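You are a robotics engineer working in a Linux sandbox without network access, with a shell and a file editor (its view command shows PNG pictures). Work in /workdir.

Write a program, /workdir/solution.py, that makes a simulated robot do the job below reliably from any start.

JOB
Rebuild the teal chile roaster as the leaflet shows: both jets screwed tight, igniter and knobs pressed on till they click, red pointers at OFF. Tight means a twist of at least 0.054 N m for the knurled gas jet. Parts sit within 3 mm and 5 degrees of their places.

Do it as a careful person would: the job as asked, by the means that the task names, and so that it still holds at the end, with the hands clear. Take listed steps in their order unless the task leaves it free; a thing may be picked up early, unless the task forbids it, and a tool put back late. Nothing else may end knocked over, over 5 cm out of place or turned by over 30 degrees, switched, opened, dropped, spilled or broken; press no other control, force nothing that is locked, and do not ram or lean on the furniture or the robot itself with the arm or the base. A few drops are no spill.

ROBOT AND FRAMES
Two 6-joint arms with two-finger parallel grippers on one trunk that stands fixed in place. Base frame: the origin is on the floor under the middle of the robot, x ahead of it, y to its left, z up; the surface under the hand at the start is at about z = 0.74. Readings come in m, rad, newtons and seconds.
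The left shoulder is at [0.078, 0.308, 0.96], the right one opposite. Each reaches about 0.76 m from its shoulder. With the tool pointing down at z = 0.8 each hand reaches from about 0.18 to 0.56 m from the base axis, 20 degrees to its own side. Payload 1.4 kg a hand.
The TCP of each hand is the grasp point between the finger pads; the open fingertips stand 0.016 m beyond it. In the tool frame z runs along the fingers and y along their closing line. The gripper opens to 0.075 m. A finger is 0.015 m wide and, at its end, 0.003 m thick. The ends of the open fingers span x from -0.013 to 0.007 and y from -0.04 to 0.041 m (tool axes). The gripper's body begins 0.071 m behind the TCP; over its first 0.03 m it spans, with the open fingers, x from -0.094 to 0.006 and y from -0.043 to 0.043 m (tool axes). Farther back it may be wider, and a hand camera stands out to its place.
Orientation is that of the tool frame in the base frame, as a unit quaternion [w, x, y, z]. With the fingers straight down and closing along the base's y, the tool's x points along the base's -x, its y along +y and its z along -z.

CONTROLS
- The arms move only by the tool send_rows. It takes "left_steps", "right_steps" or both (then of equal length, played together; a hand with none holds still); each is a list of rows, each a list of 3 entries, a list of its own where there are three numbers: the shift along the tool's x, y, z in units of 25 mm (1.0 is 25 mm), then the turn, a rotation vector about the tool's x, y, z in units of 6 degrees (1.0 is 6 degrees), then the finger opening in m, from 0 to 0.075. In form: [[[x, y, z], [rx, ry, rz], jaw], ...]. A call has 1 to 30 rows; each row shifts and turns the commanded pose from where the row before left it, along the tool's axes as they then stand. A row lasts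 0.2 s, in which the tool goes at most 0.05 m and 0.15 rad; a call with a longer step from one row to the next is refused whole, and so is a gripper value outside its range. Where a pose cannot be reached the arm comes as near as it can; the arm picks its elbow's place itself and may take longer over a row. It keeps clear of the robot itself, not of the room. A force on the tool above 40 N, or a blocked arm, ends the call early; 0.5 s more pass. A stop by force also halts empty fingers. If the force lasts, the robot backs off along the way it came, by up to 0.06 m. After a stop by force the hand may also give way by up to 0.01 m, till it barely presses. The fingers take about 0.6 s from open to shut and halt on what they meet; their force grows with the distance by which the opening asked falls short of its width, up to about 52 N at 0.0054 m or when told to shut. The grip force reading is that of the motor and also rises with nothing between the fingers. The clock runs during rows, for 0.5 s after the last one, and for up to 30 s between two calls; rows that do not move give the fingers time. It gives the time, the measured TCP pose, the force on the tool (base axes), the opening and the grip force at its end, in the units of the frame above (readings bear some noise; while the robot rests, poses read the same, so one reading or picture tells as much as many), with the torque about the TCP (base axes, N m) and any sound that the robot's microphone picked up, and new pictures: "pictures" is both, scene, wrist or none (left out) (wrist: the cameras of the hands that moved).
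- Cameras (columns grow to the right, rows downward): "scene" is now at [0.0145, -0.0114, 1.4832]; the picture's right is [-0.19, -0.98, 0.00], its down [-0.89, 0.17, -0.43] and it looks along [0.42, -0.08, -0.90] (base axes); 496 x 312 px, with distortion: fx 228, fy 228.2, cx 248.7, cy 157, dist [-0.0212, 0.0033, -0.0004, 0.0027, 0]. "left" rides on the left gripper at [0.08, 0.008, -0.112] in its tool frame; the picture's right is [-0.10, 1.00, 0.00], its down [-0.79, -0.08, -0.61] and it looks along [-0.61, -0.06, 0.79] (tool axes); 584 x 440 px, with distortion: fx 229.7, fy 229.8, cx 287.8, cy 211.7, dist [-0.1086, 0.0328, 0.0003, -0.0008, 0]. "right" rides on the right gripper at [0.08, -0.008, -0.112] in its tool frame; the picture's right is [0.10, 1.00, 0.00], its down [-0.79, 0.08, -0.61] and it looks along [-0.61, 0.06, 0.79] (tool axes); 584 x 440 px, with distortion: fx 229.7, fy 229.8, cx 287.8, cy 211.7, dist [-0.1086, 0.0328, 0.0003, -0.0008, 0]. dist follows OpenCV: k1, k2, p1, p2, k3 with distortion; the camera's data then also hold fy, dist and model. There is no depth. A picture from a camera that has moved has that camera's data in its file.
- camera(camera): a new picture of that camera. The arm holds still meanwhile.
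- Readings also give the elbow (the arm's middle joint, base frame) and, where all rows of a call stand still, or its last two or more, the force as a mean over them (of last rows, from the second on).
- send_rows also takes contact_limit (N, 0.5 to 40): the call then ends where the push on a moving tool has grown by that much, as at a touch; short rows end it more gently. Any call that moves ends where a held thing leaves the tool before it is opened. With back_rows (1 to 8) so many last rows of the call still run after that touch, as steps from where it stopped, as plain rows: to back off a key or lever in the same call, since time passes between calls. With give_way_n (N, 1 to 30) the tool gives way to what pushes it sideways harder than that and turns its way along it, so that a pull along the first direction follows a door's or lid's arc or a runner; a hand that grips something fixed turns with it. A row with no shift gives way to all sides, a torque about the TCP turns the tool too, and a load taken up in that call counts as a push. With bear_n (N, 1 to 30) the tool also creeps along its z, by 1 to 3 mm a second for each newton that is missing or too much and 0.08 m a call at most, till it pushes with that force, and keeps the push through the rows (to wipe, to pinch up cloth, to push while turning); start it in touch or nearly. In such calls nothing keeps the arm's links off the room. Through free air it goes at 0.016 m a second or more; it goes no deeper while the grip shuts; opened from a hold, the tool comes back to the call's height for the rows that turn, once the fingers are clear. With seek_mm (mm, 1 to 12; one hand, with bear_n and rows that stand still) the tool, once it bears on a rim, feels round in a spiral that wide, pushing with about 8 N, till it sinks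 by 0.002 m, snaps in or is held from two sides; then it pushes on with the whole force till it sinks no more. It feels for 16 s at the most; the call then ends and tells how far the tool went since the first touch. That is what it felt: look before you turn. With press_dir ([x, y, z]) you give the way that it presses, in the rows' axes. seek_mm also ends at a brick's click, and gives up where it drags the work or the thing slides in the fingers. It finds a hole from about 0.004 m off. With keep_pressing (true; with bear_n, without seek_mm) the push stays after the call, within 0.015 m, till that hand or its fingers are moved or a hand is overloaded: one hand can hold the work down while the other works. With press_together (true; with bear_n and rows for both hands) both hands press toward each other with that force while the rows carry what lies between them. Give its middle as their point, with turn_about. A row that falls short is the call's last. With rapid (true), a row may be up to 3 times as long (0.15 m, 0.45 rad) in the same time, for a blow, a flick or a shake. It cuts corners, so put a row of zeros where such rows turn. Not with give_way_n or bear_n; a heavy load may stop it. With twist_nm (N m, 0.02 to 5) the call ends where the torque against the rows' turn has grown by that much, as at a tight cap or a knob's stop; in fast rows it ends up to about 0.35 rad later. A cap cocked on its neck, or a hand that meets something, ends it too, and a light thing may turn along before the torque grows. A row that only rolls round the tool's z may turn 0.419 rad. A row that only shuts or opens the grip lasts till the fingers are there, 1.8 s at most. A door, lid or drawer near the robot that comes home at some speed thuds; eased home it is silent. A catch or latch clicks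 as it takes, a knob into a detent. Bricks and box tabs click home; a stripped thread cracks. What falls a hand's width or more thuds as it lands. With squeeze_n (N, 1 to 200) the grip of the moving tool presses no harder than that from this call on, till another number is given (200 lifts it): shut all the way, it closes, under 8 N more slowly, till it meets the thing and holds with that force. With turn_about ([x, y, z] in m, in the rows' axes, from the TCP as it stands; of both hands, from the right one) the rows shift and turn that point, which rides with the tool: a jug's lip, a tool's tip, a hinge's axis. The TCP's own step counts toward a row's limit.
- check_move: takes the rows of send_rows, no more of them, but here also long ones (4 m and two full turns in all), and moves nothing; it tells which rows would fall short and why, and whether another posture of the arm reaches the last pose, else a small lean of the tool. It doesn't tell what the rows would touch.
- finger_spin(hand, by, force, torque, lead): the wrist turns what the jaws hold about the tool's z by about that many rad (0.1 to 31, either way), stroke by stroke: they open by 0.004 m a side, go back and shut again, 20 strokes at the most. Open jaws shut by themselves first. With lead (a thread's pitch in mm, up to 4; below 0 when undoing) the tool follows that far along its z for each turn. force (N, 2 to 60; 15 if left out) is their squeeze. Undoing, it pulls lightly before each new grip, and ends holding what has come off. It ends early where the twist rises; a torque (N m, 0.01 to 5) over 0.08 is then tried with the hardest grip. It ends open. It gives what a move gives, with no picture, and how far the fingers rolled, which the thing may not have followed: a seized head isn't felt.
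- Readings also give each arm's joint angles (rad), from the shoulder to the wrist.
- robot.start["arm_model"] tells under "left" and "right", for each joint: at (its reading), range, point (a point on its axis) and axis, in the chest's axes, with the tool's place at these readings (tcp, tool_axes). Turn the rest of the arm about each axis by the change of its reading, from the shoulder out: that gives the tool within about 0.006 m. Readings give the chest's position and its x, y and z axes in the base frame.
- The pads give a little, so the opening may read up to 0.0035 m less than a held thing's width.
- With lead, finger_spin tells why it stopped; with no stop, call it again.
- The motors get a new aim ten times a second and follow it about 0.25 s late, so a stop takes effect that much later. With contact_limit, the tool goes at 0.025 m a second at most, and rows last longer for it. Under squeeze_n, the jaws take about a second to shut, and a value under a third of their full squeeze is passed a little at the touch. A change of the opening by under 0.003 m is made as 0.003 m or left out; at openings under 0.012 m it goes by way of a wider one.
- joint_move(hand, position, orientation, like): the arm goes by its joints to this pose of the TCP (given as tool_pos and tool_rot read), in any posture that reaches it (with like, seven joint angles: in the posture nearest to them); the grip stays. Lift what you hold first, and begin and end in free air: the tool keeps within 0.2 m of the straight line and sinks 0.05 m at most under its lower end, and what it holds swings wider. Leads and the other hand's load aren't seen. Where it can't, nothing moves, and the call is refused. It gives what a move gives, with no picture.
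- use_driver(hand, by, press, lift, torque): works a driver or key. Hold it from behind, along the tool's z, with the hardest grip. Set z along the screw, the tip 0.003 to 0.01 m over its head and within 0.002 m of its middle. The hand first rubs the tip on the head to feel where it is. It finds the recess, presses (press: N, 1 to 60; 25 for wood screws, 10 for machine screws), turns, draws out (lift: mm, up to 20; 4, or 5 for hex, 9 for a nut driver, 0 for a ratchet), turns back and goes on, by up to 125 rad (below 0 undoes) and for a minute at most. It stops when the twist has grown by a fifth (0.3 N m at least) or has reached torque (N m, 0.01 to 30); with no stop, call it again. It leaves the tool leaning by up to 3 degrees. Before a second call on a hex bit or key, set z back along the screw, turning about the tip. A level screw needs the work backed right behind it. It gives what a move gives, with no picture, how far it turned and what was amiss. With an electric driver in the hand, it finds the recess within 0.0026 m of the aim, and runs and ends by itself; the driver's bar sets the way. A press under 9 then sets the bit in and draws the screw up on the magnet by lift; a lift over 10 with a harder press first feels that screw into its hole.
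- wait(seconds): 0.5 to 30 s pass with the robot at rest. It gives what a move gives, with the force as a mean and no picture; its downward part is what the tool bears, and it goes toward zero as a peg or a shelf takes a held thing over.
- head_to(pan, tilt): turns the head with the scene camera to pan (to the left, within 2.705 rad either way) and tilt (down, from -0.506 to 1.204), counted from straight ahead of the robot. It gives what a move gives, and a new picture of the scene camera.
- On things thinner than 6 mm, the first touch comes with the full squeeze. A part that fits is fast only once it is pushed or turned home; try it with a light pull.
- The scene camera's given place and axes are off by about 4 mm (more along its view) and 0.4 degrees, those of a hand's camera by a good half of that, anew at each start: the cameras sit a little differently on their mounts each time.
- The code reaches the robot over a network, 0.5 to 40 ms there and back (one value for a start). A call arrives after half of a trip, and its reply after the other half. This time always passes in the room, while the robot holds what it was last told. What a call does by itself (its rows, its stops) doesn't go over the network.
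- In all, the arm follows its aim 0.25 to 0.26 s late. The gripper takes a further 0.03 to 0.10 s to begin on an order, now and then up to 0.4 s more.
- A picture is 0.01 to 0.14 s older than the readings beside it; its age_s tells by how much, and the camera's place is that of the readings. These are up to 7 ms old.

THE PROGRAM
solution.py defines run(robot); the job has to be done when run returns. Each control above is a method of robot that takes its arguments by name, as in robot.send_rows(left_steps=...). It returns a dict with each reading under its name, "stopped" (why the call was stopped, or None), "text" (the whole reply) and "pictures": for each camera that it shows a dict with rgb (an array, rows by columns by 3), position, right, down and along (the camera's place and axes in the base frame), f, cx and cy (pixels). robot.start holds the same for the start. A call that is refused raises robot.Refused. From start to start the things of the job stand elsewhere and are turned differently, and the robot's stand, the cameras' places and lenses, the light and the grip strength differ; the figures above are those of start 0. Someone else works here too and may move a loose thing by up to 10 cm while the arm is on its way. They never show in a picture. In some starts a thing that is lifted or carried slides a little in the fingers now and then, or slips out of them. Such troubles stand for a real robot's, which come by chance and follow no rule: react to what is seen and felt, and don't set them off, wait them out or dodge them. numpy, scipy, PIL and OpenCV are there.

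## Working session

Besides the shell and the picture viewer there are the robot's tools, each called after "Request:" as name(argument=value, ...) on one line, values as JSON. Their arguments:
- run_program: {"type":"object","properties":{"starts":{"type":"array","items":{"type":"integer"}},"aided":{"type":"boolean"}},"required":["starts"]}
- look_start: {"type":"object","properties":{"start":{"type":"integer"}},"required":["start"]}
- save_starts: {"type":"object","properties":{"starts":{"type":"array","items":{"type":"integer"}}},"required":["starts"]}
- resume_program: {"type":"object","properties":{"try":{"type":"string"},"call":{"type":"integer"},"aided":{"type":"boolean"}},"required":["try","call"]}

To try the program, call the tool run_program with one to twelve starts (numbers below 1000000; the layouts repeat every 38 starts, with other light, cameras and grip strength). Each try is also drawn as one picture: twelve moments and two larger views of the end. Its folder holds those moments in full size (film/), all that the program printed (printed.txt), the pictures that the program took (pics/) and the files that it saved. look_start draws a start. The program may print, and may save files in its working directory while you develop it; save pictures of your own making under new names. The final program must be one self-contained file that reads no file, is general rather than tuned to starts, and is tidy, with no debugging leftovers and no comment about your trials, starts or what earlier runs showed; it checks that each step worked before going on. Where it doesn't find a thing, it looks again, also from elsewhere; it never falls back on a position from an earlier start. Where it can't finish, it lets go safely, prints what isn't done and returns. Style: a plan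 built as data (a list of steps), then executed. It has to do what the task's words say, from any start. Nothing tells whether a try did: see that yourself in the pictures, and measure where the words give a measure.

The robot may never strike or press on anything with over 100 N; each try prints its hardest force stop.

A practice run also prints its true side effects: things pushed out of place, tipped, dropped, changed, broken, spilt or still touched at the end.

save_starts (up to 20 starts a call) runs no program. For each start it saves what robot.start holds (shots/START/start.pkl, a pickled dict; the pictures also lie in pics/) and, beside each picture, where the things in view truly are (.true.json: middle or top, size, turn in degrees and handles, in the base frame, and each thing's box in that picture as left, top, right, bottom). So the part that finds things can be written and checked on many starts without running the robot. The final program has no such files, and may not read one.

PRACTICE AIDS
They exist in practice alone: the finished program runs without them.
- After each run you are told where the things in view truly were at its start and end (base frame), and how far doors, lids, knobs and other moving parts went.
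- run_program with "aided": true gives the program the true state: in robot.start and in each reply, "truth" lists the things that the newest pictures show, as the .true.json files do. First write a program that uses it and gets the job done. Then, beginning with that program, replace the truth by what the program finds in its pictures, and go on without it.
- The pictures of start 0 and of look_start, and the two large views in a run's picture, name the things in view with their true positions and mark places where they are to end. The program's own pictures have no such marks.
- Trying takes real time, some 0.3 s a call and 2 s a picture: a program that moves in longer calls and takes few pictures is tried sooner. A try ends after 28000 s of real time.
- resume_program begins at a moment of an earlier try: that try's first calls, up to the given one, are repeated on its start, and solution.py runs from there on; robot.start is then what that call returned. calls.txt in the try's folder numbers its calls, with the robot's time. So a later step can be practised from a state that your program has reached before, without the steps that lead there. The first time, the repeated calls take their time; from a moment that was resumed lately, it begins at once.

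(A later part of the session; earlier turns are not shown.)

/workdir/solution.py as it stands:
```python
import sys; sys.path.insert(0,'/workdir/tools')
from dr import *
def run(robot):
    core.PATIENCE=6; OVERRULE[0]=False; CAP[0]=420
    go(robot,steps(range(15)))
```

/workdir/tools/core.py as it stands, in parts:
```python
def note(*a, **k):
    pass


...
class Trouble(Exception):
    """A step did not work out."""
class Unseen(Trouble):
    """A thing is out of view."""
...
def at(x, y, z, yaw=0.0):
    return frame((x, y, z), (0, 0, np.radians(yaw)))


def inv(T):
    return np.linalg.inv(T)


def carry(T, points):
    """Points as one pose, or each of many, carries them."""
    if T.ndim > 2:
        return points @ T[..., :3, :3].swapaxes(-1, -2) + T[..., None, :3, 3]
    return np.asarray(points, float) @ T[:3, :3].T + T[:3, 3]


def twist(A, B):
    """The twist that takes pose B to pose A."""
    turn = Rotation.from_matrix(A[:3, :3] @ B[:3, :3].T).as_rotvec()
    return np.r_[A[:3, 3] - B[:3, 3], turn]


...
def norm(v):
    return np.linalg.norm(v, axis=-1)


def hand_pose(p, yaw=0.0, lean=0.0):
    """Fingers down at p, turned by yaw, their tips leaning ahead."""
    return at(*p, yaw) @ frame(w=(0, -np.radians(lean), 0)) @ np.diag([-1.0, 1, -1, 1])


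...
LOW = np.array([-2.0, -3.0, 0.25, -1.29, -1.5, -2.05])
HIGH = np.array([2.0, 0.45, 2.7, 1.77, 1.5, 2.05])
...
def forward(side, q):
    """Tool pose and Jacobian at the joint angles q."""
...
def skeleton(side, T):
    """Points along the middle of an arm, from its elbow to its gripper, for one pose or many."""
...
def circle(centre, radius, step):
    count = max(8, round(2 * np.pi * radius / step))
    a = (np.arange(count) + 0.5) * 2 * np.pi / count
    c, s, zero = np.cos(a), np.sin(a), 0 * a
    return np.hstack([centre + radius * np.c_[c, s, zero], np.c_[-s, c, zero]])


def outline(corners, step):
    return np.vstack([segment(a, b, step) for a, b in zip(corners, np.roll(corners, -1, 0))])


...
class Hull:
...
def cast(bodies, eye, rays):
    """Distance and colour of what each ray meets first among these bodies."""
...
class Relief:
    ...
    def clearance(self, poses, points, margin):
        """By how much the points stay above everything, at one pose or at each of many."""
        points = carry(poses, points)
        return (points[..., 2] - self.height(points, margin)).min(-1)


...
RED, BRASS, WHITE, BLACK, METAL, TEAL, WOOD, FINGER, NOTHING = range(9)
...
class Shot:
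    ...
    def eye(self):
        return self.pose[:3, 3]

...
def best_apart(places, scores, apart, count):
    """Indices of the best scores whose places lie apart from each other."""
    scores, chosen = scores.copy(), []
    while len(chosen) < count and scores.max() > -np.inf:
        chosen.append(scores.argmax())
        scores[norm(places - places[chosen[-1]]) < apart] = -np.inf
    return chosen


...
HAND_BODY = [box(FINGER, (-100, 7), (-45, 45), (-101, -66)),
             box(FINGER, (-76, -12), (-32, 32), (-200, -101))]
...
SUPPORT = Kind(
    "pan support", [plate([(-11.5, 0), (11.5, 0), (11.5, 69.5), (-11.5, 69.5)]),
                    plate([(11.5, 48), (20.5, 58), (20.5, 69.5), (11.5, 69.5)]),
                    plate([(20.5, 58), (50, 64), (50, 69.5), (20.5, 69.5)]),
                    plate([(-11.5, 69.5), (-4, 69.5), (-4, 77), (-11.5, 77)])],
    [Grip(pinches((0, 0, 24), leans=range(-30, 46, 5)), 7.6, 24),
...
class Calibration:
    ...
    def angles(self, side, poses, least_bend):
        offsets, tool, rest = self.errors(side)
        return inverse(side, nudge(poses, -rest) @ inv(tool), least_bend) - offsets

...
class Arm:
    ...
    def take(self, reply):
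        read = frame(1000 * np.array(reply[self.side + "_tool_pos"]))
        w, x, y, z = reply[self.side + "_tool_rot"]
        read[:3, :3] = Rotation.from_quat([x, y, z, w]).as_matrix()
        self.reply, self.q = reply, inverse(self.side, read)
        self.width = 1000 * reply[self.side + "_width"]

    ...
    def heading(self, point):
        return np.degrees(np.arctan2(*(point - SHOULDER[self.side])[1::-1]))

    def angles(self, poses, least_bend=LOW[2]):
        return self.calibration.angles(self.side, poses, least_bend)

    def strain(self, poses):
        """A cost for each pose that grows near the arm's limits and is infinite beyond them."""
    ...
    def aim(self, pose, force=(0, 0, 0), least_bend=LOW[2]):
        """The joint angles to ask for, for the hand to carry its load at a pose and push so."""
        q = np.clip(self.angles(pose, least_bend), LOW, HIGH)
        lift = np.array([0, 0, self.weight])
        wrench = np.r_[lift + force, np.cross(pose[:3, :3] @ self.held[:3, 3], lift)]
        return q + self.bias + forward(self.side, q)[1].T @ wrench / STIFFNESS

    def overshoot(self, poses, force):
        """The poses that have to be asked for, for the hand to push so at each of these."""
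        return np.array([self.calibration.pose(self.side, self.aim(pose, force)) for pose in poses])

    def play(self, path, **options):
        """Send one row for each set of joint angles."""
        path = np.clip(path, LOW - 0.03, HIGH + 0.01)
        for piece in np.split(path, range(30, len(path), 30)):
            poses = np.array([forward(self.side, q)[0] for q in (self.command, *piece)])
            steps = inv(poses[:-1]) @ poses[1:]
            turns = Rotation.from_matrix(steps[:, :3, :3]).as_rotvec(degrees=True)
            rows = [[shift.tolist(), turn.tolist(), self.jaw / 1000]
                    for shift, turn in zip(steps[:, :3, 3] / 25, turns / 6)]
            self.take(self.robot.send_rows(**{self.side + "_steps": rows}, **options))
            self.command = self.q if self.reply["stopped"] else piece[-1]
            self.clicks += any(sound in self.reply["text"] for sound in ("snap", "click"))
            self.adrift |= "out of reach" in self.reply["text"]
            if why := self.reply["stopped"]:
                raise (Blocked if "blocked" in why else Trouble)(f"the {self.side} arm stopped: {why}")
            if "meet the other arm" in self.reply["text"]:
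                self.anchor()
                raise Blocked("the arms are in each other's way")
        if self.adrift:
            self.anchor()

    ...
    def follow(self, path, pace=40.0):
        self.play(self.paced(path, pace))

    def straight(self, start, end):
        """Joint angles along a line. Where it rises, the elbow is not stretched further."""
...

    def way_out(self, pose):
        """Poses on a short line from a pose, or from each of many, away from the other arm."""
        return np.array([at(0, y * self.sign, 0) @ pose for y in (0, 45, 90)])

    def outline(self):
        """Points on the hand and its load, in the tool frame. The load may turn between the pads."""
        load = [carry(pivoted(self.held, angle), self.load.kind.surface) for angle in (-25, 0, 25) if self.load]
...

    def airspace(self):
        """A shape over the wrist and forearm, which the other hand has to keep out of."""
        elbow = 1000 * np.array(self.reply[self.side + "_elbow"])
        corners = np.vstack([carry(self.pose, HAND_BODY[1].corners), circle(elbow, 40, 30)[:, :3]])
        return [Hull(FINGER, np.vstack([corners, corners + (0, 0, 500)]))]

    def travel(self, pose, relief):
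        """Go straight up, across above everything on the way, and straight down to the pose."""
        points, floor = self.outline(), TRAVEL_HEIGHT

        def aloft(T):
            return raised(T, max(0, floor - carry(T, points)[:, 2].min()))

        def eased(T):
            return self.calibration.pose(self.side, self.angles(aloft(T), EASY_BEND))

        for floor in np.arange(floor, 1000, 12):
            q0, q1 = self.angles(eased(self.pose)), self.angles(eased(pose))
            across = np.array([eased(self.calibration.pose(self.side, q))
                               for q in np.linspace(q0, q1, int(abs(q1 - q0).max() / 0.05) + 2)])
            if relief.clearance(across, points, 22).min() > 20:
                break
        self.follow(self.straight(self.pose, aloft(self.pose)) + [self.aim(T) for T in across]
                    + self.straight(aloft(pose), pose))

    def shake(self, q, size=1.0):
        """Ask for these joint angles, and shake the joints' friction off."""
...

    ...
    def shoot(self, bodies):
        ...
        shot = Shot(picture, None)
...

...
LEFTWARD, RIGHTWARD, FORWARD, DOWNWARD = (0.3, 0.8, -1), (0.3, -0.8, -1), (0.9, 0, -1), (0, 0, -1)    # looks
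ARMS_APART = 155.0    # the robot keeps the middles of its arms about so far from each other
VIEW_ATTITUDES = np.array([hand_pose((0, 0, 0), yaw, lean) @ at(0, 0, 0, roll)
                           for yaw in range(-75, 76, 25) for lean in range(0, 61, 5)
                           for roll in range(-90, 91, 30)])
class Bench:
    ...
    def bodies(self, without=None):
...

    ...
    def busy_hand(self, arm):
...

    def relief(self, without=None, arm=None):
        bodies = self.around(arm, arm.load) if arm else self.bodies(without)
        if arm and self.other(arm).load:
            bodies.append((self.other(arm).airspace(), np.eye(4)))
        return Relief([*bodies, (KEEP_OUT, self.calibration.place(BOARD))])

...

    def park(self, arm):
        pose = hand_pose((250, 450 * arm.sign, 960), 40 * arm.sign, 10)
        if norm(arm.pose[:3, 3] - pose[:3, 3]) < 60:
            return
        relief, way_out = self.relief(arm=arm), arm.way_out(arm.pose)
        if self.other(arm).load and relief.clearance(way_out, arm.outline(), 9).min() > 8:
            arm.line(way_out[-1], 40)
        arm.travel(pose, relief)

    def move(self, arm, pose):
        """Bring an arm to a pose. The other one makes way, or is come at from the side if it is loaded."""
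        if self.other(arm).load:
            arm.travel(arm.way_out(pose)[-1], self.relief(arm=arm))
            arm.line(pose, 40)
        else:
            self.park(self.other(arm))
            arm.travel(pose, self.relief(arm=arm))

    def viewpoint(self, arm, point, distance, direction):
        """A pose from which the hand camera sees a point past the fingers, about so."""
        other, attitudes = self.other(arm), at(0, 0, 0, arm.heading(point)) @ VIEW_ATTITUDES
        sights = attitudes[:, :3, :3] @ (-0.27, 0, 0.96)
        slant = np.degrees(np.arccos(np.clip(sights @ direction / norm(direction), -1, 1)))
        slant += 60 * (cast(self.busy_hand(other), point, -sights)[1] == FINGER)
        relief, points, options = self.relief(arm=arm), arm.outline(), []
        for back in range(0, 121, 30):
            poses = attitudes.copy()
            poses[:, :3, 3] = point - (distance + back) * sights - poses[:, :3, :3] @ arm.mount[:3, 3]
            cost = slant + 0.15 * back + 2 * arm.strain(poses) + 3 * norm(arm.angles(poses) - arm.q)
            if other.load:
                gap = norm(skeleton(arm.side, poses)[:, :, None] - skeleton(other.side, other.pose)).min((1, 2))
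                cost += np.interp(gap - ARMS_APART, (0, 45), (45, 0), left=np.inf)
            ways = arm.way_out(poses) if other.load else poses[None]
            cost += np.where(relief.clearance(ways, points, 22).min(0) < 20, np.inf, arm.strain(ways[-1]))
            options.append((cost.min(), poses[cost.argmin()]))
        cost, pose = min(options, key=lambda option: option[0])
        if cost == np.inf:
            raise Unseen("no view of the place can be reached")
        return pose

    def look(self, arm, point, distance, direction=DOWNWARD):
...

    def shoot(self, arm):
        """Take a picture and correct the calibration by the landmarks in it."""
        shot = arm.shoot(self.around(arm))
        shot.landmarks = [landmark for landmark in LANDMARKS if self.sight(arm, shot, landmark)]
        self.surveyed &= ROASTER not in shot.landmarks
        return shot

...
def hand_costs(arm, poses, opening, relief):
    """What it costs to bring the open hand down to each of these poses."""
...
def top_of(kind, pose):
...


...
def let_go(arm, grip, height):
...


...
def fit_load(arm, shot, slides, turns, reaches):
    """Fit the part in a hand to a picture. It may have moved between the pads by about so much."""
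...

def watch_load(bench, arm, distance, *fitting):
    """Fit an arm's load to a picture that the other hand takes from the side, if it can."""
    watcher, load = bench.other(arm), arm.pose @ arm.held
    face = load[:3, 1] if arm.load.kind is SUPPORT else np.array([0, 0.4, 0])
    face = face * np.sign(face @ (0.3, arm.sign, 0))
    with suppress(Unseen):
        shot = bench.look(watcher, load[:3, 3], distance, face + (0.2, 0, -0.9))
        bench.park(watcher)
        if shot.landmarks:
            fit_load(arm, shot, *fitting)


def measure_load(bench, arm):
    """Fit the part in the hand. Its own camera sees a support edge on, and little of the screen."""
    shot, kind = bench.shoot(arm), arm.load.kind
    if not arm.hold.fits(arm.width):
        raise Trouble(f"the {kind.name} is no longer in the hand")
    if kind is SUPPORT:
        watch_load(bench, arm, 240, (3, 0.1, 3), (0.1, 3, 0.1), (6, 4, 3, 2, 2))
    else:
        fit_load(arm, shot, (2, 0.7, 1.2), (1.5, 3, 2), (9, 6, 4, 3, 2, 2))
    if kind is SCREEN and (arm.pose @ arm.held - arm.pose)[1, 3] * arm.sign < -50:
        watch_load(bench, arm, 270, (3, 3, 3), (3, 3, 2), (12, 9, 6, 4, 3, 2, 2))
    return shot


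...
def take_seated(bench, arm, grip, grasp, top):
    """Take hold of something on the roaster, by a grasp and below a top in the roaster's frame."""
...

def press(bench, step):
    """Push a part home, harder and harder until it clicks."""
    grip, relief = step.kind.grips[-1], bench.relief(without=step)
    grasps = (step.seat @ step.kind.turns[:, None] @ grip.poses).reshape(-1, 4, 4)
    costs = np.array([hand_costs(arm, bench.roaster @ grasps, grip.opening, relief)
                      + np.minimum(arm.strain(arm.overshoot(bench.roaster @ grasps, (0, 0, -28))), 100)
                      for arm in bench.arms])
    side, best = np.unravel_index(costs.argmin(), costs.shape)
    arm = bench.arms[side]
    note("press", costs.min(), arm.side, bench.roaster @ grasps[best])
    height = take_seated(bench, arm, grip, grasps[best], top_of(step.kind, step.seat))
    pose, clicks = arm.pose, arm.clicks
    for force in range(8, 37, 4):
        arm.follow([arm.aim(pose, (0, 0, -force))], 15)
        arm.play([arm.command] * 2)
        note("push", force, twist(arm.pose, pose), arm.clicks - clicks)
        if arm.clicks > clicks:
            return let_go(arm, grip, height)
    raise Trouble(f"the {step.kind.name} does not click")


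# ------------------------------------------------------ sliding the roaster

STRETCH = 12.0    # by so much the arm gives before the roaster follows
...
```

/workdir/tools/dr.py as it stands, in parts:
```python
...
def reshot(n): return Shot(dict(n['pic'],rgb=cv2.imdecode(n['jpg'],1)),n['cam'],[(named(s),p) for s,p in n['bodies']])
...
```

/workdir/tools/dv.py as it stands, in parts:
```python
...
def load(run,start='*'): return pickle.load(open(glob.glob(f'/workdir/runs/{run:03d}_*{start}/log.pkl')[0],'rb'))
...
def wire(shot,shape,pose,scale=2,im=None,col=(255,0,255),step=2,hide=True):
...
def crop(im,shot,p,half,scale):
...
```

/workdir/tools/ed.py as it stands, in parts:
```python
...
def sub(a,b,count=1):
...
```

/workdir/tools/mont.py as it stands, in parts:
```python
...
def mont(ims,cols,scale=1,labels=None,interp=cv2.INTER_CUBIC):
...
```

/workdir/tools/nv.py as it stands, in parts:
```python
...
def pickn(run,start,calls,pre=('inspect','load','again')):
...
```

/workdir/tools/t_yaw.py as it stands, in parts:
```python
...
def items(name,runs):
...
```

```bash
cd /workdir; grep -rl "check_move" runs/*/calls.txt | head; grep -rh "meet the other" runs/049_*/log.txt | head -5; cat tools/oor.py; cat tools/t_watch.py; cat tools/lg.py
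```

```text
runs/004_start2/calls.txt
runs/036_start2/calls.txt
#845 t1571    ** send_rows left hand out of reach, approached as far as the arm can: row 13 (row 13: the arm would meet the other arm; short by 0.026 m and 0.122 rad)
#848 t1574    ** send_rows right hand out of reach, approached as far as the arm can: row 2 (row 2: the arm would meet the other arm; short by 0.008 m and 0.017 rad)
#851 t1577    ** send_rows right hand out of reach, approached as far as the arm can: row 2 (row 2: the arm would meet the other arm; short by 0.01 m and 0.0 rad)
#854 t1580    ** send_rows right hand out of reach, approached as far as the arm can: row 2 (row 2: the arm would meet the other arm; short by 0.011 m and 0.0 rad)
#857 t1582    ** send_rows right hand out of reach, approached as far as the arm can: row 2 (row 2: the arm would meet the other arm; short by 0.007 m and 0.0 rad)
import sys; sys.path.insert(0,'/workdir/tools')
from dv import *
import re
def poses(r):
    out={}
    for s in SHOULDER:
        T=frame(1000*np.array(r[s+'_tool_pos'])); w,x,y,z=r[s+'_tool_rot']; T[:3,:3]=Rotation.from_quat([x,y,z,w]).as_matrix(); out[s]=T
    return out
if __name__=='__main__':
  for f in sorted(glob.glob(f'/workdir/runs/{int(sys.argv[1]):03d}_start*/log.txt')):
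    L=pickle.load(open(f.replace('.txt','.pkl'),'rb')); last=-99
    for l in open(f):
        m=re.match(r'#(\d+) t\d+ +\*\* send_rows (\w+) hand out of reach.*?row (\d+).*would meet the other arm; short by ([\d.]+)',l)
        if m:
            n=int(m[1])
            if n-last>12:
                P=poses(L[n-1][2]); s=m[2]; o='left' if s=='right' else 'right'
                D=norm(skeleton(s,P[s])[:,None]-skeleton(o,P[o]))
                prev=[L[k][0][:4] for k in range(n-4,n+1)]
                print(f.split('/')[-2][9:],n,s,'row',m[3],m[4],'me',P[s][:3,3].round(),'z',P[s][:3,2].round(1),'other',P[o][:3,3].round(),'gap %.0f'%D.min(),np.unravel_index(D.argmin(),D.shape)[0]%3,np.unravel_index(D.argmin(),D.shape)[0]//3,'|',np.unravel_index(D.argmin(),D.shape)[1]%3,np.unravel_index(D.argmin(),D.shape)[1]//3,' '.join(prev))
            last=n
from fake import *
for s in map(int,sys.argv[1:]):
    b=fake_bench(s); out=''
    for step in PLAN[:8]: b.loose.remove(next(p for p in b.loose if p.kind is step.kind)); b.fitted.append(step)
    for step in PLAN[8:12]:
        r=min((Route(b,p,step) for p in b.loose if p.kind is step.kind),key=lambda r:r.cost)
        for n in range(4):
            a=r.arm; a.hold=r.grip; a.held=inv(r.grasp); a.load=r.part; b.loose.remove(r.part)
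            d=Route(b,r.part,step); H=raised(d.station,28)@r.grasp; a.q=a.angles(H)
            T=frame(SHOULDER[a.side])
            for link,axis,angle in list(zip(LINKS,AXES,a.q))[:3]: T=T@frame((link,0,0),axis*angle)
            a.reply=dict(a.reply); a.reply[a.side+'_elbow']=T[:3,3]/1000; a.width=7
            w=b.other(a); side=np.sign(SHOULDER[w.side][1]); p=(H@a.held)[:3,3]; face=d.station[:3,1]; face=face*np.sign(face@(0.3,-side,0)); dirn=face+(0.2,0,-0.9)
            try:
                V=b.viewpoint(w,p,240,dirn); eye=(V@w.mount)[:3,3]; ray=(p-eye)/norm(p-eye)
                nrm=(d.station)[:3,1]
                pts=carry(H@a.held,SUPPORT.surface); pts=pts[SUPPORT.surface[:,2]<30]; rr=pts-eye
                dep,_=cast([(hand_shape(7),H),(CAMERA_BODY,H),*b.fixtures()],eye,rr/norm(rr)[:,None])
                out+=' %s d%.0f el%.0f face%.0f v%.1f|'%(a.side[0],norm(p-eye),np.degrees(np.arcsin(-ray[2])),np.degrees(np.arccos(abs(ray[:2]@nrm[:2])/norm(ray[:2]))),(dep>norm(rr)-1).mean())
            except Unseen: out+=' %s NONE|'%a.side[0]
            a.load=None; b.loose.append(r.part); r.part.pose=d.station
            if d.final: break
            r=Route(b,r.part,step)
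        b.loose.remove(r.part); b.fitted.append(step)
    print(s,'y%.0f'%b.roaster[1,3],out,flush=True)
import sys,glob,re
# lg.py run [start] [level] [from] [to]
run=int(sys.argv[1]); start=sys.argv[2] if len(sys.argv)>2 else '*'; level=int(sys.argv[3]) if len(sys.argv)>3 else 0
lo=int(sys.argv[4]) if len(sys.argv)>4 else 0; hi=int(sys.argv[5]) if len(sys.argv)>5 else 10**9
for f in sorted(glob.glob(f'/workdir/runs/{run:03d}_start{start}/log.txt')):
    print('#####',f.split('/')[-2]); L=open(f).read().split('\n'); row=''
    for i,l in enumerate(L):
        m=re.match(r'#(\d+) t(\d+) +(.*)',l)
        if not m:
            if l: print(l[:200])
            continue
        n,t,x=int(m[1]),m[2],m[3]
        if not lo<=n<=hi: continue
        if level>=1:
            if level==1 and (re.match(r'sight (stand|board)|stock|push|reached|station .* True',x) or (x.startswith('sight') and float(re.search(r's(\d\.\d+)',x)[1])>=0.5) or (x.startswith('screw') and 'screw' in L[i+1] and 'screw' in L[min(i+2,len(L)-1)] and 'screw' in L[min(i+3,len(L)-1)])): continue
            if level==1: x=re.sub(r'^((?:load|inspect|again) [a-z ]+?) \([^)]*\)',r'\1',x)
            print(f'#{n}',re.sub(r'  +',' ',x)[:190]); continue
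        w=x.split()
        if x.startswith('====='):
            if w[1] in('screw','press'): row+=' '+w[1].upper(); continue
            if row: print(row)
            row=f'#{n} t{t} '+(' '.join(w[-7:-4]) if w[1]=='seat_part' else w[1])+':'
        elif x.startswith('TROUBLE'): row+=f' !!#{n}[{x[8:70]}]'
        elif x.startswith('route'): row+=' %s%.0f'%(w[2][0].upper(),float(w[1]))
        elif x.startswith('station') and w[2]=='False': row+=' via'
        elif x.startswith('lowered'): row+=' d'+re.search(r'\) (\S+)',x)[1][:-1]
        elif x.startswith(('load','inspect')): row+=' '+x[0]+re.search(r' s\d?(\.\d+)',x)[1]
        elif x.startswith('verdict'): row+=(' T' if w[1]==w[2] else ' WRONG-'+w[1])+re.sub(r'\[ +','[',re.sub(r'  +',' ',x[x.index('['):]))
        elif x.startswith('confirm'): row+=' '+re.sub(r'\[ +','[',re.sub(r'  +',' ',x[8:]))
        elif x.startswith('screw') and not 'screw' in L[i+1].split()[2:3]: row+=' %.0f/%s'%(float(w[1]),w[2])
        elif x.startswith('push') and w[-1]=='1': row+=' '+w[1]+'N'
        elif 'out of reach' in x and x.startswith('**'):
            if 'OOR' not in row[-12:]: row+=f' #{n}OOR'
        elif 'arm was blocked' in x and x.startswith('**'): row+=f' #{n}BLK'
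        elif x.startswith('**') and 'heard: snap' not in x or x.startswith('REFUSED'): row+=f' #{n}<{x[3:70]}>'
        elif x.startswith('end'): row+=f' END t{t} '+x[4:]
    if row: print(row)
```

```bash
cd /workdir; ls runs | tail -15; grep -n "check_move" -r runs/*/printed.txt runs/*/*.txt 2>/dev/null | head
```

```text
048_start0
048_start12
048_start27
049_start10
049_start11
049_start12
049_start22
049_start23
049_start24
049_start27
049_start30
049_start32
049_start33
049_start35
049_start37
runs/004_start2/calls.txt:1:1 0.0 s check_move
runs/004_start2/calls.txt:3:3 2.8 s check_move
runs/004_start2/calls.txt:5:5 5.3 s check_move
runs/004_start2/calls.txt:7:7 7.0 s check_move
runs/004_start2/calls.txt:9:9 8.8 s check_move
runs/004_start2/calls.txt:11:11 10.3 s check_move
runs/004_start2/calls.txt:13:13 12.0 s check_move
runs/004_start2/calls.txt:15:15 15.2 s check_move
runs/004_start2/calls.txt:17:17 16.9 s check_move
runs/004_start2/calls.txt:19:19 18.6 s check_move
```

```bash
cd /workdir; ls runs/004_start2 runs/036_start2; head -30 runs/004_start2/printed.txt | cut -c1-400; echo; head -20 runs/036_start2/printed.txt | cut -c1-400; grep -n -i "check" runs/036_start2/log.txt | head -5 | cut -c1-400
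```

```text
runs/004_start2:
calls.txt
film
film.png
pics
printed.txt
solution.py

runs/036_start2:
calls.txt
chk.pkl
film
film.png
pics
printed.txt
solution.py
/workdir/runs/004_start2 ['.link', 'solution.py', 'printed.txt', 'pics'] True 2
['Refused', 'start']
CHECK every row is in reach
GO right [ 0.45 -0.3   1.  ] got [0.4474, -0.2994, 0.9997] [-0.15  0.08 -0.21] None
time_s: 2.8
left_tool_pos: [0.2729, 0.4511, 0.9841]
left_tool_rot: [0.002, -0.002, 1.0, 0.004]
left_wrist_force: [-0.2, 0.7, 0.3]
left_mean force: [-0.22, -0.34, 0.03]
left_torque: [0.01, 0.02, 0.01]
left_width: 0.075
left_grip_force: 0.0
left_joint angles: [-0.529, 0.091, 0.0, 1.714, 1.33, 1.578, -0.525]
left_elbow: [0.0979, 0.3221, 1.223]
right_tool_pos: [0.4474, -0.2994, 0.9997]
right_tool_rot: [0.173, -0.002, 0.985, 0.001]
right_wrist_force: [0.6, 0.0, 0.8]
right_mean force: [0.16, -0.35, -0.16]
right_torque: [0.02, 0.06, 0.02]
right_width: 0.075
right_grip_force: 0.0
right_joint angles: [0.0, 0.293, 0.0, 1.408, 1.093, 1.567, -0.003]
right_elbow: [0.1561, -0.3001, 1.2132]
right joints allow a turn about the tool's z of: [2.094, -2.094]
chest position: [-0.0001, 0.0001, 0.9599]
chest axes: [[1.0, 0.0, 0.0], [0.0, 1.0, 0.0], [0.0, 0.0, 1.0]]
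head pan, tilt: [0.19, 1.03]
[{'name': 'chile roaster', 'centre': [0.573, 0.0, 0.779], 'size': [0.25, 0.296, 0.077], 'yaw': -90.0, 'tilt': 0, 'foot_top_z': [0.74, 0.817]}, {'name': 'burner body', 'centre': [0.647, 0.221, 0.767], 'size': [0.112, 0.112, 0.043], 'yaw': -90.0, 'tilt': 0, 'foot_top_z': [0.746, 0.789]}, {'name': 'large flame ring', 'centre': [0.647, 0.367, 0.753], 'size': [0.112, 0.112, 0.014], 'yaw': -90.0, 'tilt'
CHECK every row is in reach
GO right [ 0.66 -0.3   1.  ] got [0.6595, -0.2989, 1.0017] [-0.1  -0.26  0.06] None
grep: runs/036_start2/log.txt: No such file or directory
```

```bash
cd /workdir; python - <<'E'
import pickle,collections,re
d=pickle.load(open('runs/036_start2/chk.pkl','rb'))
print(type(d),len(d))
x=d[0] if isinstance(d,list) else list(d.items())[0]
print(str(x)[:800])
c=collections.Counter(re.sub(r'[\d.]+','N',str(e[-1]))[:330] for e in d)
for k,v in c.most_common(8): print(v,k)
E
grep -n "check_move" runs/036_start2/solution.py; grep CHECK runs/004_start2/printed.txt | cut -c1-330 | sort | uniq -c
```

```text
<class 'list'> 700
(array([[-5.45810113e-01, -8.24723694e-01,  1.48061299e-01,
         2.18898554e+02],
       [-8.36290868e-01,  5.25207922e-01, -1.57398292e-01,
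         1.31081038e+02],
       [ 5.20471337e-02, -2.09731892e-01, -9.76372690e-01,
         8.41839827e+02],
       [ 0.00000000e+00,  0.00000000e+00,  0.00000000e+00,
         1.00000000e+00]]), array([-0.58980787, -1.76805561,  2.37876313,  0.74765587, -0.04847255,
       -1.59306401]), 'every row is in reach')
485 every row is in reach
141 left hand would fall short: row N (row N: the arm would meet the robot's body; short by N m and N rad; no clear posture reaches the last pose from here)
31 left hand would fall short: row N (row N: the arm would meet the robot's body; short by N m and N rad; no clear posture reaches the last pose from here; it does with the tool turned by [-N, N, -N] rad about the base axes)
23 left hand would fall short: row N (row N: the arm would meet the robot's body; short by N m and N rad; no clear posture reaches the last pose from here; it does with the tool turned by [N, N, -N] rad about the base axes)
13 left hand would fall short: row N (row N: the arm would meet the robot's body; short by N m and N rad; no clear posture reaches the last pose from here; it does with the tool turned by [N, N, N] rad about the base axes)
7 left hand would fall short: row N (row N: the arm would meet the robot's body; short by N m and N rad; no clear posture reaches the last pose from here; it does with the tool turned by [-N, N, N] rad about the base axes)
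14:        try: r=robot.check_move(left_steps=[[(s[:3,3]/25).tolist(),(Rotation.from_matrix(s[:3,:3]).as_rotvec(degrees=True)/6).tolist(),0.04]])['text']
     12 CHECK every row is in reach
      1 CHECK left hand would fall short: row 2, 3 (row 2: the arm can't take that pose from this posture; short by 0.017 m and 0.035 rad; no clear posture reaches the last pose from here; it does with the tool turned by [0.0, -0.262, 0.0] rad about the base axes)
      1 CHECK right hand would fall short: row 1, 2, 3 (row 1: the arm can't take that pose from this posture; short by 0.02 m and 0.052 rad; no clear posture reaches the last pose from here; it does with the tool turned by [0.175, -0.192, 0.07] rad about the base axes)
      1 CHECK right hand would fall short: row 4, 5, 6 (row 4: the arm can't take that pose from this posture; short by 0.024 m and 0.017 rad; no clear posture reaches the last pose from here; it does with the tool turned by [0.175, -0.192, 0.07] rad about the base axes)
      1 CHECK right hand would fall short: row 6, 7, 8, 9 (row 6: joint 4 at its end (1 is at the shoulder); short by 0.01 m and 0.017 rad; no clear posture reaches the last pose from here; it does with the tool turned by [0.175, -0.192, -0.052] rad about the base axes)
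```

```bash
cd /workdir; cat tools/ed.py; cat > /tmp/e1.py <<'E'
from ed import sub
# ---- arm
sub('''    def play(self, path, **options):
        """Send one row for each set of joint angles."""
        path = np.clip(path, LOW - 0.03, HIGH + 0.01)
        for piece in np.split(path, range(30, len(path), 30)):
            poses = np.array([forward(self.side, q)[0] for q in (self.command, *piece)])
            steps = inv(poses[:-1]) @ poses[1:]
            turns = Rotation.from_matrix(steps[:, :3, :3]).as_rotvec(degrees=True)
            rows = [[shift.tolist(), turn.tolist(), self.jaw / 1000]
                    for shift, turn in zip(steps[:, :3, 3] / 25, turns / 6)]
            self.take(self.robot.send_rows(**{self.side + "_steps": rows}, **options))
''','''    def rows(self, path):
        """The argument of a call with one row for each set of joint angles."""
        poses = np.array([forward(self.side, q)[0] for q in (self.command, *path)])
        steps = inv(poses[:-1]) @ poses[1:]
        turns = Rotation.from_matrix(steps[:, :3, :3]).as_rotvec(degrees=True)
        return {self.side + "_steps": [[shift.tolist(), turn.tolist(), self.jaw / 1000]
                                       for shift, turn in zip(steps[:, :3, 3] / 25, turns / 6)]}

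    def can_follow(self, path):
        """Whether the robot finds a path clear of itself."""
        path = np.array(path)[np.linspace(0, len(path) - 1, 30).round().astype(int)]
        return "fall short" not in self.robot.check_move(**self.rows(path))["text"]

    def play(self, path, **options):
        path = np.clip(path, LOW - 0.03, HIGH + 0.01)
        for piece in np.split(path, range(30, len(path), 30)):
            self.take(self.robot.send_rows(**self.rows(piece), **options))
''')
sub('''    def way_out(self, pose):
        """Poses on a short line from a pose, or from each of many, away from the other arm."""
        return np.array([at(0, y * self.sign, 0) @ pose for y in (0, 45, 90)])

''','')
sub('''    def airspace(self):
        """A shape over the wrist and forearm, which the other hand has to keep out of."""
        elbow = 1000 * np.array(self.reply[self.side + "_elbow"])
        corners = np.vstack([carry(self.pose, HAND_BODY[1].corners), circle(elbow, 40, 30)[:, :3]])
        return [Hull(FINGER, np.vstack([corners, corners + (0, 0, 500)]))]

    def travel(self, pose, relief):
        """Go straight up, across above everything on the way, and straight down to the pose."""
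''','''    def way_to(self, pose, relief):
        """A path straight up, across above everything on the way, and straight down to the pose."""
''')
sub('''        self.follow(self.straight(self.pose, aloft(self.pose)) + [self.aim(T) for T in across]
                    + self.straight(aloft(pose), pose))
''','''        return (self.straight(self.pose, aloft(self.pose)) + [self.aim(T) for T in across]
                + self.straight(aloft(pose), pose))
''')
# ---- bench
sub('''        if arm and self.other(arm).load:
            bodies.append((self.other(arm).airspace(), np.eye(4)))
''','')
s=open('/workdir/src/80_bench.py').read()
a=s.index('    def park(self, arm):'); b=s.index('    def shoot(self, arm):')
s=s[:a]+'''    def park(self, arm):
        pose = hand_pose((250, 450 * arm.sign, 960), 40 * arm.sign, 10)
        if norm(arm.pose[:3, 3] - pose[:3, 3]) > 60:
            arm.follow(arm.way_to(pose, self.relief(arm=arm)))

    def move(self, arm, pose):
        self.park(self.other(arm))
        arm.follow(arm.way_to(pose, self.relief(arm=arm)))

    def viewpoints(self, arm, point, distance, direction):
        """Poses from which the hand camera sees a point past the fingers, about so, the best first."""
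        other, attitudes = self.other(arm), at(0, 0, 0, arm.heading(point)) @ VIEW_ATTITUDES
        sights = attitudes[:, :3, :3] @ (-0.27, 0, 0.96)
        slant = np.degrees(np.arccos(np.clip(sights @ direction / norm(direction), -1, 1)))
        slant += 60 * (cast(self.busy_hand(other), point, -sights)[1] == FINGER)
        backs = np.arange(0, 121, 30)[:, None]
        poses = np.array([attitudes] * len(backs))
        poses[..., :3, 3] = point - (distance + backs[..., None]) * sights - poses[..., :3, :3] @ arm.mount[:3, 3]
        cost = (slant + 0.15 * backs + 3 * arm.strain(poses) + 3 * norm(arm.angles(poses) - arm.q)).ravel()
        poses = poses.reshape(-1, 4, 4)[cost < np.inf]
        cost = cost[cost < np.inf]
        cost[self.relief(arm=arm).clearance(poses, arm.outline(), 22) < 20] = np.inf
        if other.load:
            gap = norm(skeleton(arm.side, poses)[:, :, None] - skeleton(other.side, other.pose)).min((1, 2))
            cost += np.interp(gap - ARMS_APART, (0, 45), (45, 0), left=np.inf)
        return poses[best_apart(carry(poses, np.array([(0, 0, -150)]))[:, 0], -cost, 35, 12)]

    def look(self, arm, point, distance, direction=DOWNWARD):
        """Take a picture of a point. If the other arm is loaded it stays, and this one goes back the same way."""
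        if not arm.load:
            arm.jaw = 75.0
        if not (guest := self.other(arm).load):
            self.park(self.other(arm))
        for pose in self.viewpoints(arm, point, distance, np.array(direction)):
            path = [arm.command, *arm.way_to(pose, self.relief(arm=arm))]
            if not guest or arm.can_follow(path):
                arm.follow(path)
                arm.play([arm.command])
                shot = self.shoot(arm)
                if guest:
                    arm.follow(path[::-1])
                return shot
        raise Unseen("no view of the place can be reached")

'''+s[b:]
open('/workdir/src/80_bench.py','w').write(s)
sub('''    while len(chosen) < count and scores.max() > -np.inf:''','''    while len(chosen) < count and scores.max(initial=-np.inf) > -np.inf:''')
# ---- watch
sub('''def watch_load(bench, arm, distance, *fitting):
    """Fit an arm's load to a picture that the other hand takes from the side, if it can."""
    watcher, load = bench.other(arm), arm.pose @ arm.held
    face = load[:3, 1] if arm.load.kind is SUPPORT else np.array([0, 0.4, 0])
    face = face * np.sign(face @ (0.3, arm.sign, 0))
    with suppress(Unseen):
        shot = bench.look(watcher, load[:3, 3], distance, face + (0.2, 0, -0.9))
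        bench.park(watcher)
        if shot.landmarks:
            fit_load(arm, shot, *fitting)
''','''def watch_load(bench, arm, distance, *fitting):
    """Fit an arm's load to a picture that the other hand takes from the side. Gives the landmarks in it."""
    load = arm.pose @ arm.held
    face = load[:3, 1] if arm.load.kind is SUPPORT else np.array([0, 0.4, 0])
    face = face * np.sign(face @ (0.3, arm.sign, 0))
    try:
        shot = bench.look(bench.other(arm), load[:3, 3], distance, face + (0.2, 0, -0.9))
    except Unseen:
        return []
    if shot.landmarks:
        fit_load(arm, shot, *fitting)
    return shot.landmarks
''')
sub('''        watch_load(bench, arm, 240, (3, 0.1, 3)''','''        shot.landmarks += watch_load(bench, arm, 240, (3, 0.1, 3)''')
sub('''        watch_load(bench, arm, 270, (3, 3, 3)''','''        shot.landmarks += watch_load(bench, arm, 270, (3, 3, 3)''')
# ---- press
s=open('/workdir/src/84_skills.py').read()
a=s.index('def press(bench, step):'); b=s.index('# ------------------------------------------------------ sliding')
s=s[:a]+'''def press(bench, step):
    """Push a part home, harder and harder until it clicks."""
    kind, relief, options = step.kind, bench.relief(without=step), []
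    for arm, grip in itertools.product(bench.arms, kind.grips[-2:]):
        grasps = (bench.roaster @ step.seat @ kind.turns[:, None] @ grip.poses).reshape(-1, 4, 4)
        cost = hand_costs(arm, grasps, grip.opening, relief) + 15 * (grip is not kind.grips[-1])
        cost[cost < np.inf] += np.minimum(arm.strain(arm.overshoot(grasps[cost < np.inf], (0, 0, -28))), 100)
        options.append((cost.min(), arm, grip, grasps[cost.argmin()]))
    cost, arm, grip, grasp = min(options, key=lambda option: option[0])
    note("press", cost, arm.side, grasp, grip.width)
    height = take_seated(bench, arm, grip, inv(bench.roaster) @ grasp, top_of(kind, step.seat))
    pose, clicks = arm.pose, arm.clicks
    for force in range(8, 37, 4):
        arm.follow([arm.aim(pose, (0, 0, -force))], 15)
        arm.shake(arm.command, np.interp(force, (16, 28), (0, 0.7)))
        note("push", force, twist(arm.pose, pose), arm.clicks - clicks)
        if arm.clicks > clicks:
            return let_go(arm, grip, height)
    arm.failures.append(grasp)
    raise Trouble(f"the {kind.name} does not click")


'''+s[b:]
open('/workdir/src/84_skills.py','w').write(s)
sub('''        return np.array([self.calibration.pose(self.side, self.aim(pose, force)) for pose in poses])''','''        return np.reshape([self.calibration.pose(self.side, self.aim(pose, force)) for pose in poses], (-1, 4, 4))''')
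E
cd tools; cp -r ../src ../src_049; PYTHONPATH=. python /tmp/e1.py; grep -n "travel(\|viewpoint(" ../src/*.py *.py | grep -v core.py
```

```text
import glob
def sub(a,b,count=1):
    hits=[(f,open(f).read()) for f in sorted(glob.glob('/workdir/src/*.py'))]
    hits=[(f,s) for f,s in hits if a in s]
    n=sum(s.count(a) for f,s in hits)
    assert n==count,(n,a)
    for f,s in hits: open(f,'w').write(s.replace(a,b))
dv.py:143:    arm.jaw=opening; b.use(arm).travel(raised(W,up)); arm.settle(raised(W,up),tries=1); snap(b,arm,'above')
dv.py:149:    arm.travel(P(hover+10,(0,0))); arm.settle(P(hover+10,(0,0)),tries=2); b.sight_roaster(arm,snap(b,arm,'over',name))
t_watch.py:15:                V=b.viewpoint(w,p,240,dirn); eye=(V@w.mount)[:3,3]; ray=(p-eye)/norm(p-eye)
```

```bash
cd /workdir; for s in 23 27 30 35 22; do python tools/lg.py 49 $s 0 | grep -A1 -E "#####|the supports" | cut -c1-900; done
```

```text
##### 049_start23
#0 t0 get_bearings:
--
#951 t1711 on the supports: R88 via l.59 d0.0 R21 !!#983[the fingers did not close on the part] R16 !!#999[the fingers did not close on the part] L17 l.55 l.72 d0.0 i.80 i.64 [0.8 -1.5 0.7] 0.96 2.94 T[-1.1 -0.9 -0.5] 0
#1040 t1886 stand_back: END t1890 real 2213 cpu 86
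##### 049_start27
#0 t0 get_bearings:
--
#960 t1789 on the supports: R17 !!#968[the fingers did not close on the part] !!#1026[no roasting screen is to be found] R18 l.57 l.78 !!#1067[the roaster is not where it was] l.57 l.80 !!#1081[the roaster is not where it was] l.55 l.79 !!#1095[the roaster is not where it was] l.52 l.80 !!#1109[the roaster is not where it was] !!#1109[GIVEN UP Trouble('the roaster is not where it was')]
#1109 t2047 stand_back: l.56 l.90 d0.0
##### 049_start30
#0 t0 get_bearings:
--
#959 t1700 on the supports: R15 !!#967[something is in the fingers' way] R44 !!#987[something is in the fingers' way] R50 l.68 l.78 d0.0 i.13 i.15 i.11 i.13 T[-43.1 -76.6 -46.5] 24 !!#1036[the roasting screen does not sit right] !!#1092[no roasting screen is to be found] !!#1150[no roasting screen is to be found] !!#1176[GIVEN UP Overtime()]
#1176 t2120 stand_back:
##### 049_start35
#0 t0 get_bearings:
--
#1196 t2286 on the supports: R31 l.31 l.68 !!#1214[the roaster is not where it was] #1217OOR l.40 l.72 !!#1229[the roaster is not where it was] #1232<send_rows stopped in row 5 (right hand): the held thing left the to> !!#1232[the right arm stopped: stopped in row 5 (right hand): the held] !!#1288[no roasting screen is to be found] !!#1346[no roasting screen is to be found] !!#1404[no roasting screen is to be found] !!#1404[GIVEN UP Trouble('no roasting screen is to be found')]
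#1404 t2706 stand_back:
##### 049_start22
#0 t0 get_bearings:
--
#923 t1649 on the supports: R27 l.28 l.39 !!#944[the roaster is not where it was] #947OOR l.29 l.36 !!#959[the roaster is not where it was] l.30 l.34 !!#973[the roaster is not where it was] l.25 l.32 !!#987[the roaster is not where it was] l.26 l.35 !!#1001[the roaster is not where it was] l.25 l.38 !!#1015[the roaster is not where it was] !!#1015[GIVEN UP Trouble('the roaster is not where it was')]
#1015 t1834 stand_back: l.27 l.72 d0.0
```

```bash
cd /workdir; python tools/lg.py 49 23 1 951 1040 | cut -c1-220; echo; python tools/lg.py 49 27 1 960 1067 | grep -v "^#.* sight" | cut -c1-220| head -30; echo;  python tools/lg.py 49 30 1 959 1010 | cut -c1-220
```

```text
##### 049_start23
#951 ===== seat_part lay the screen on the supports real 1981 cpu 68
#951 route 88.06 right (677.9 -362.2 740.0 | yaw -90.0 tilt 0.0) (680.8 -503.2 777.3 | yaw -0.0 tilt 50.0)
#954 again roasting screen s0.61 n593 | err [ 7.6 5.3 -0.2] tilt 0 dyaw -1.9
#960 gripped 61.60 61.40 (0.3 -1.1 -1.5 | -0.2 0.1 -0.1)
#961 station 57.90 False (320.4 -105.2 870.5 | yaw -0.4 tilt 0.0)
#964 sight roaster s0.38 n85 (-0.7 -0.3 0.8 | -0.0 0.3 -0.0) 0.71 | err (1.1 0.4 0.0 | 0.0 0.0 0.6)
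#964 load roasting screen s0.59 n601 (3.1 -0.3 -2.9 | -1.8 -1.4 -1.2) | err [1.4 1.7 0.2] rel [-0.4 -1. 0.2] true [-31.8 2.8 87. ] tilt 0 dyaw -0.1
#968 poised (0.5 -0.8 10.2 | 0.1 0.1 -0.1) [0. 0.] w61.6 bend 1.40
#972 lowered (1.3 -1.5 1.0 | -0.3 -0.4 -0.3) 0.00 w61.6 bend 1.43
#975 route 21.17 right (318.9 -103.8 870.5 | yaw -0.6 tilt 0.0) (459.8 -115.4 902.4 | yaw -90.6 tilt 5.0)
#978 again roasting screen s0.63 n417 | err [-1.3 -1.4 0.9] rel [2.1 2.1 0.9] true [-33.7 -0.2 70. ] tilt 0 dyaw -0.8
#983 gripped 0.00 61.40 (-0.3 1.3 0.8 | -0.1 0.1 0.1)
#983 TROUBLE the fingers did not close on the part
#989 route 15.76 right (316.7 -104.1 870.5 | yaw 9.4 tilt 0.0) (457.3 -90.4 903.2 | yaw -80.6 tilt 10.0)
#992 again roasting screen s0.60 n379 | err [-0. 0.4 5.2] rel [0.9 0. 5.2] true [-32.6 -6.2 70. ] tilt 0 dyaw -1.3
#999 gripped 0.00 61.40 (0.2 1.4 3.6 | 0.3 -0.3 -0.0)
#999 TROUBLE the fingers did not close on the part
#1005 route 17.00 left (317.9 -104.3 870.5 | yaw 12.4 tilt 0.0) (456.5 -77.7 907.5 | yaw -77.6 tilt 45.0)
#1009 again roasting screen s0.58 n577 | err [-0.1 6.1 4. ] rel [ 1.1 -5.4 4. ] true [-34.6 -6.2 70. ] tilt 0 dyaw 1.9
#1015 gripped 61.60 61.40 (-0.5 -1.2 -0.5 | 0.2 -0.2 0.1)
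#1019 load roasting screen s0.55 n592 (-2.3 -1.0 2.9 | -0.9 0.1 -1.4) | err [1.5 0.6 2.1] rel [-0.8 -0.4 2.1] true [ -2.1 -34.7 83. ] tilt 1 dyaw 4.6
#1025 load roasting screen s0.72 n707 (1.8 -1.5 -2.2 | 1.1 0.1 0.2) | err [-0.7 -0.6 1. ] rel [1.5 1. 1. ] true [ -2.1 -34.7 84. ] tilt 1 dyaw 3.7
#1027 poised (-0.1 0.5 8.3 | -0.1 -0.1 -0.0) [0. 0.] w61.6 bend 1.82
#1031 lowered (0.6 -0.1 0.9 | 0.2 -0.0 -0.1) 0.00 w61.6 bend 1.85
#1037 inspect roasting screen s0.80 n622 | err [-1.4 0.5 1.2] rel [ 2.3 -0.1 1.2] true [ -1.1 -35.6 70. ] tilt 0 dyaw 6.6
#1040 inspect roasting screen s0.64 n656 | err [-2.1 1.3 0.9] rel [ 3.4 -0.7 0.9] true [ -1.1 -35.6 70. ] tilt 0 dyaw 6.6
#1040 confirm [ 0.8 -1.5 0.7] 0.96 2.94
#1040 verdict True True [-1.1 -0.9 -0.5] 0
#1040 ===== stand_back real 2209 cpu 86

##### 049_start27
#960 ===== seat_part lay the screen on the supports real 2192 cpu 84
#960 route 16.88 right (621.7 -213.2 740.0 | yaw -84.3 tilt 0.0) (639.5 -353.1 777.0 | yaw 5.7 tilt 45.0)
#963 again roasting screen s0.57 n588 | err [ 5.9 0. -1.6] tilt 0 dyaw 10.4
#968 gripped 0.00 61.40 (-0.3 -0.4 -0.1 | -0.1 0.0 -0.0)
#968 TROUBLE the fingers did not close on the part
#977 again igniter s0.55 n43 | err [-5.9 -7.4 -0. ] tilt 90
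#980 again igniter s0.68 n40 | err [-5.4 -5.9 -0. ] tilt 90
#1026 TROUBLE no roasting screen is to be found
#1047 again igniter s0.72 n29 | err [-5.3 -7.1 -0. ] tilt 90
#1047 route 17.68 right (624.6 -216.6 740.0 | yaw -91.1 tilt 0.0) (627.7 -357.7 776.1 | yaw -1.1 tilt 35.0)
#1050 again roasting screen s0.76 n576 | err [ 0.6 0.4 -2.1] tilt 0 dyaw -1.9
#1057 gripped 61.50 61.40 (1.3 -0.5 0.2 | -0.2 -0.3 0.0)
#1061 load roasting screen s0.57 n599 (6.0 -0.6 -6.5 | -3.0 1.1 -2.3) | err [-3.7 -0.5 3.2] rel [-3.4 -1.7 3.2] true [ -4.2 -27.7 87. ] tilt 0 dyaw 1.2
#1067 load roasting screen s0.78 n711 (-2.7 3.5 3.6 | 1.4 -1.2 1.2) | err [-0.8 3. 1.1] rel [-0.5 1.9 1.1] true [ -4.2 -27.7 88. ] tilt 0 dyaw -0.6
#1067 TROUBLE the roaster is not where it was

##### 049_start30
#959 ===== seat_part lay the screen on the supports real 1961 cpu 54
#959 route 15.00 right (625.7 -266.2 740.0 | yaw -89.9 tilt 0.0) (630.8 -407.1 776.6 | yaw 0.1 tilt 40.0)
#962 again roasting screen s0.83 n573 | err [ 2.1 3.1 -0.9] tilt 0 dyaw -1.9
#967 TROUBLE something is in the fingers' way
#978 again pan support s0.85 n53 | err [ 2.8 -4.6 0.1] tilt 0 dyaw -0.6
#978 route 44.43 right (626.7 -265.4 740.0 | yaw -90.2 tilt 0.0) (629.0 -406.4 777.3 | yaw -0.2 tilt 50.0)
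#981 again roasting screen s0.75 n546 | err [-1.1 0.8 -1.1] tilt 0 dyaw -2.8
#987 TROUBLE something is in the fingers' way
#998 again pan support s0.84 n49 | err [ 2.9 -4.6 0.1] tilt 0 dyaw -0.7
#998 route 50.24 right (627.0 -265.0 740.0 | yaw -90.2 tilt 0.0) (633.1 -406.0 775.6 | yaw -0.2 tilt 30.0)
#1001 again roasting screen s0.82 n545 | err [ 0.5 2.7 -0.4] tilt 0 dyaw -0.7
#1005 gripped 61.40 61.40 (0.2 -0.8 -0.5 | -0.1 -0.2 -0.2)
#1009 load roasting screen s0.68 n595 (-0.3 0.8 -0.3 | 0.0 0.1 0.6) | err [0.2 2.2 2.6] rel [-2.4 -0.4 2.6] true [ 2.4 -34. 84. ] tilt 0 dyaw -1.2
```

```bash
cd /workdir; cat tools/nv.py; python tools/nv.py 49 23 978,992,1009 again 150 1; python - <<'E'
from PIL import Image
print(Image.open('/workdir/v/a.png').size)
E
```

```text
"""nv.py run start out n1,n2.. [tagprefix] [half] : crops of fits"""
import sys; sys.path.insert(0,'/workdir/tools')
from dr import *
def model_of(tag): return next((m for m in (*KINDS,*LANDMARKS) if tag.endswith(m.name)),None)
def view(items,out,half=45,scale=5,cols=4,plain=False):
    ims=[];lab=[]
    for n in items:
        m=model_of(n['tag']); s=reshot(n); c=carry(n['pose'],middle(m)) if isinstance(m,Kind) else n['pose'][:3,3]
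        if plain: ims.append(crop(big(s,scale),s,c,half,scale)[...,::-1]); lab.append('')
        ims.append(crop(wire(s,m.shape,n['pose'],scale,step=1.5),s,c,half,scale)[...,::-1]); lab.append(f"#{n['n']} {n['tag']}")
    cv2.imwrite('/workdir/v/'+out,mont(ims,cols,1,lab))
def pickn(run,start,calls,pre=('inspect','load','again')):
    return [n for n in notes(run,start) if n['n'] in calls and n['tag'].startswith(pre)]
if __name__=='__main__':
    a=sys.argv; half=int(a[5]) if len(a)>5 else 45
    view(pickn(int(a[1]),'start'+a[2],list(map(int,a[3].split(','))),tuple(a[4].split(',')) if len(a)>4 else ('inspect','load','again')),'a.png',half,max(1,round(200/half)),plain=len(a)>6)
(1200, 600)
```

View /workdir/v/a.png

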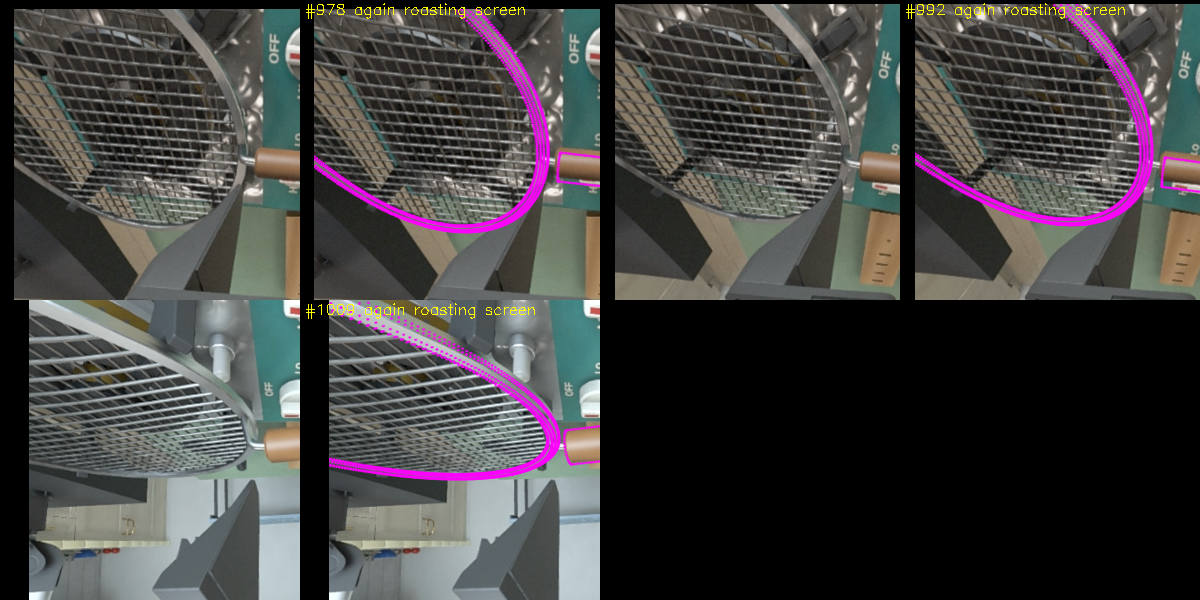

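```bash
cd /workdir; cat > /tmp/v1.py <<'E'
import sys; sys.path.insert(0,'/workdir/tools')
from nv import *
ims=[];lab=[]
for st,calls in ((23,(954,978,992,1009)),(27,(963,1050)),(30,(962,981,1001))):
  for n in pickn(49,f'start{st}',calls,('again roasting',)):
    s=reshot(n); c=carry(n['pose'],(141,0,26))
    ims.append(crop(wire(s,SCREEN.shape,n['pose'],3,step=4),s,c,70,3)[...,::-1]); lab.append(f"{st} #{n['n']}")
cv2.imwrite('/workdir/v/a.png',mont(ims,3,1,lab))
E
python /tmp/v1.py
```

```text
(no output)
```

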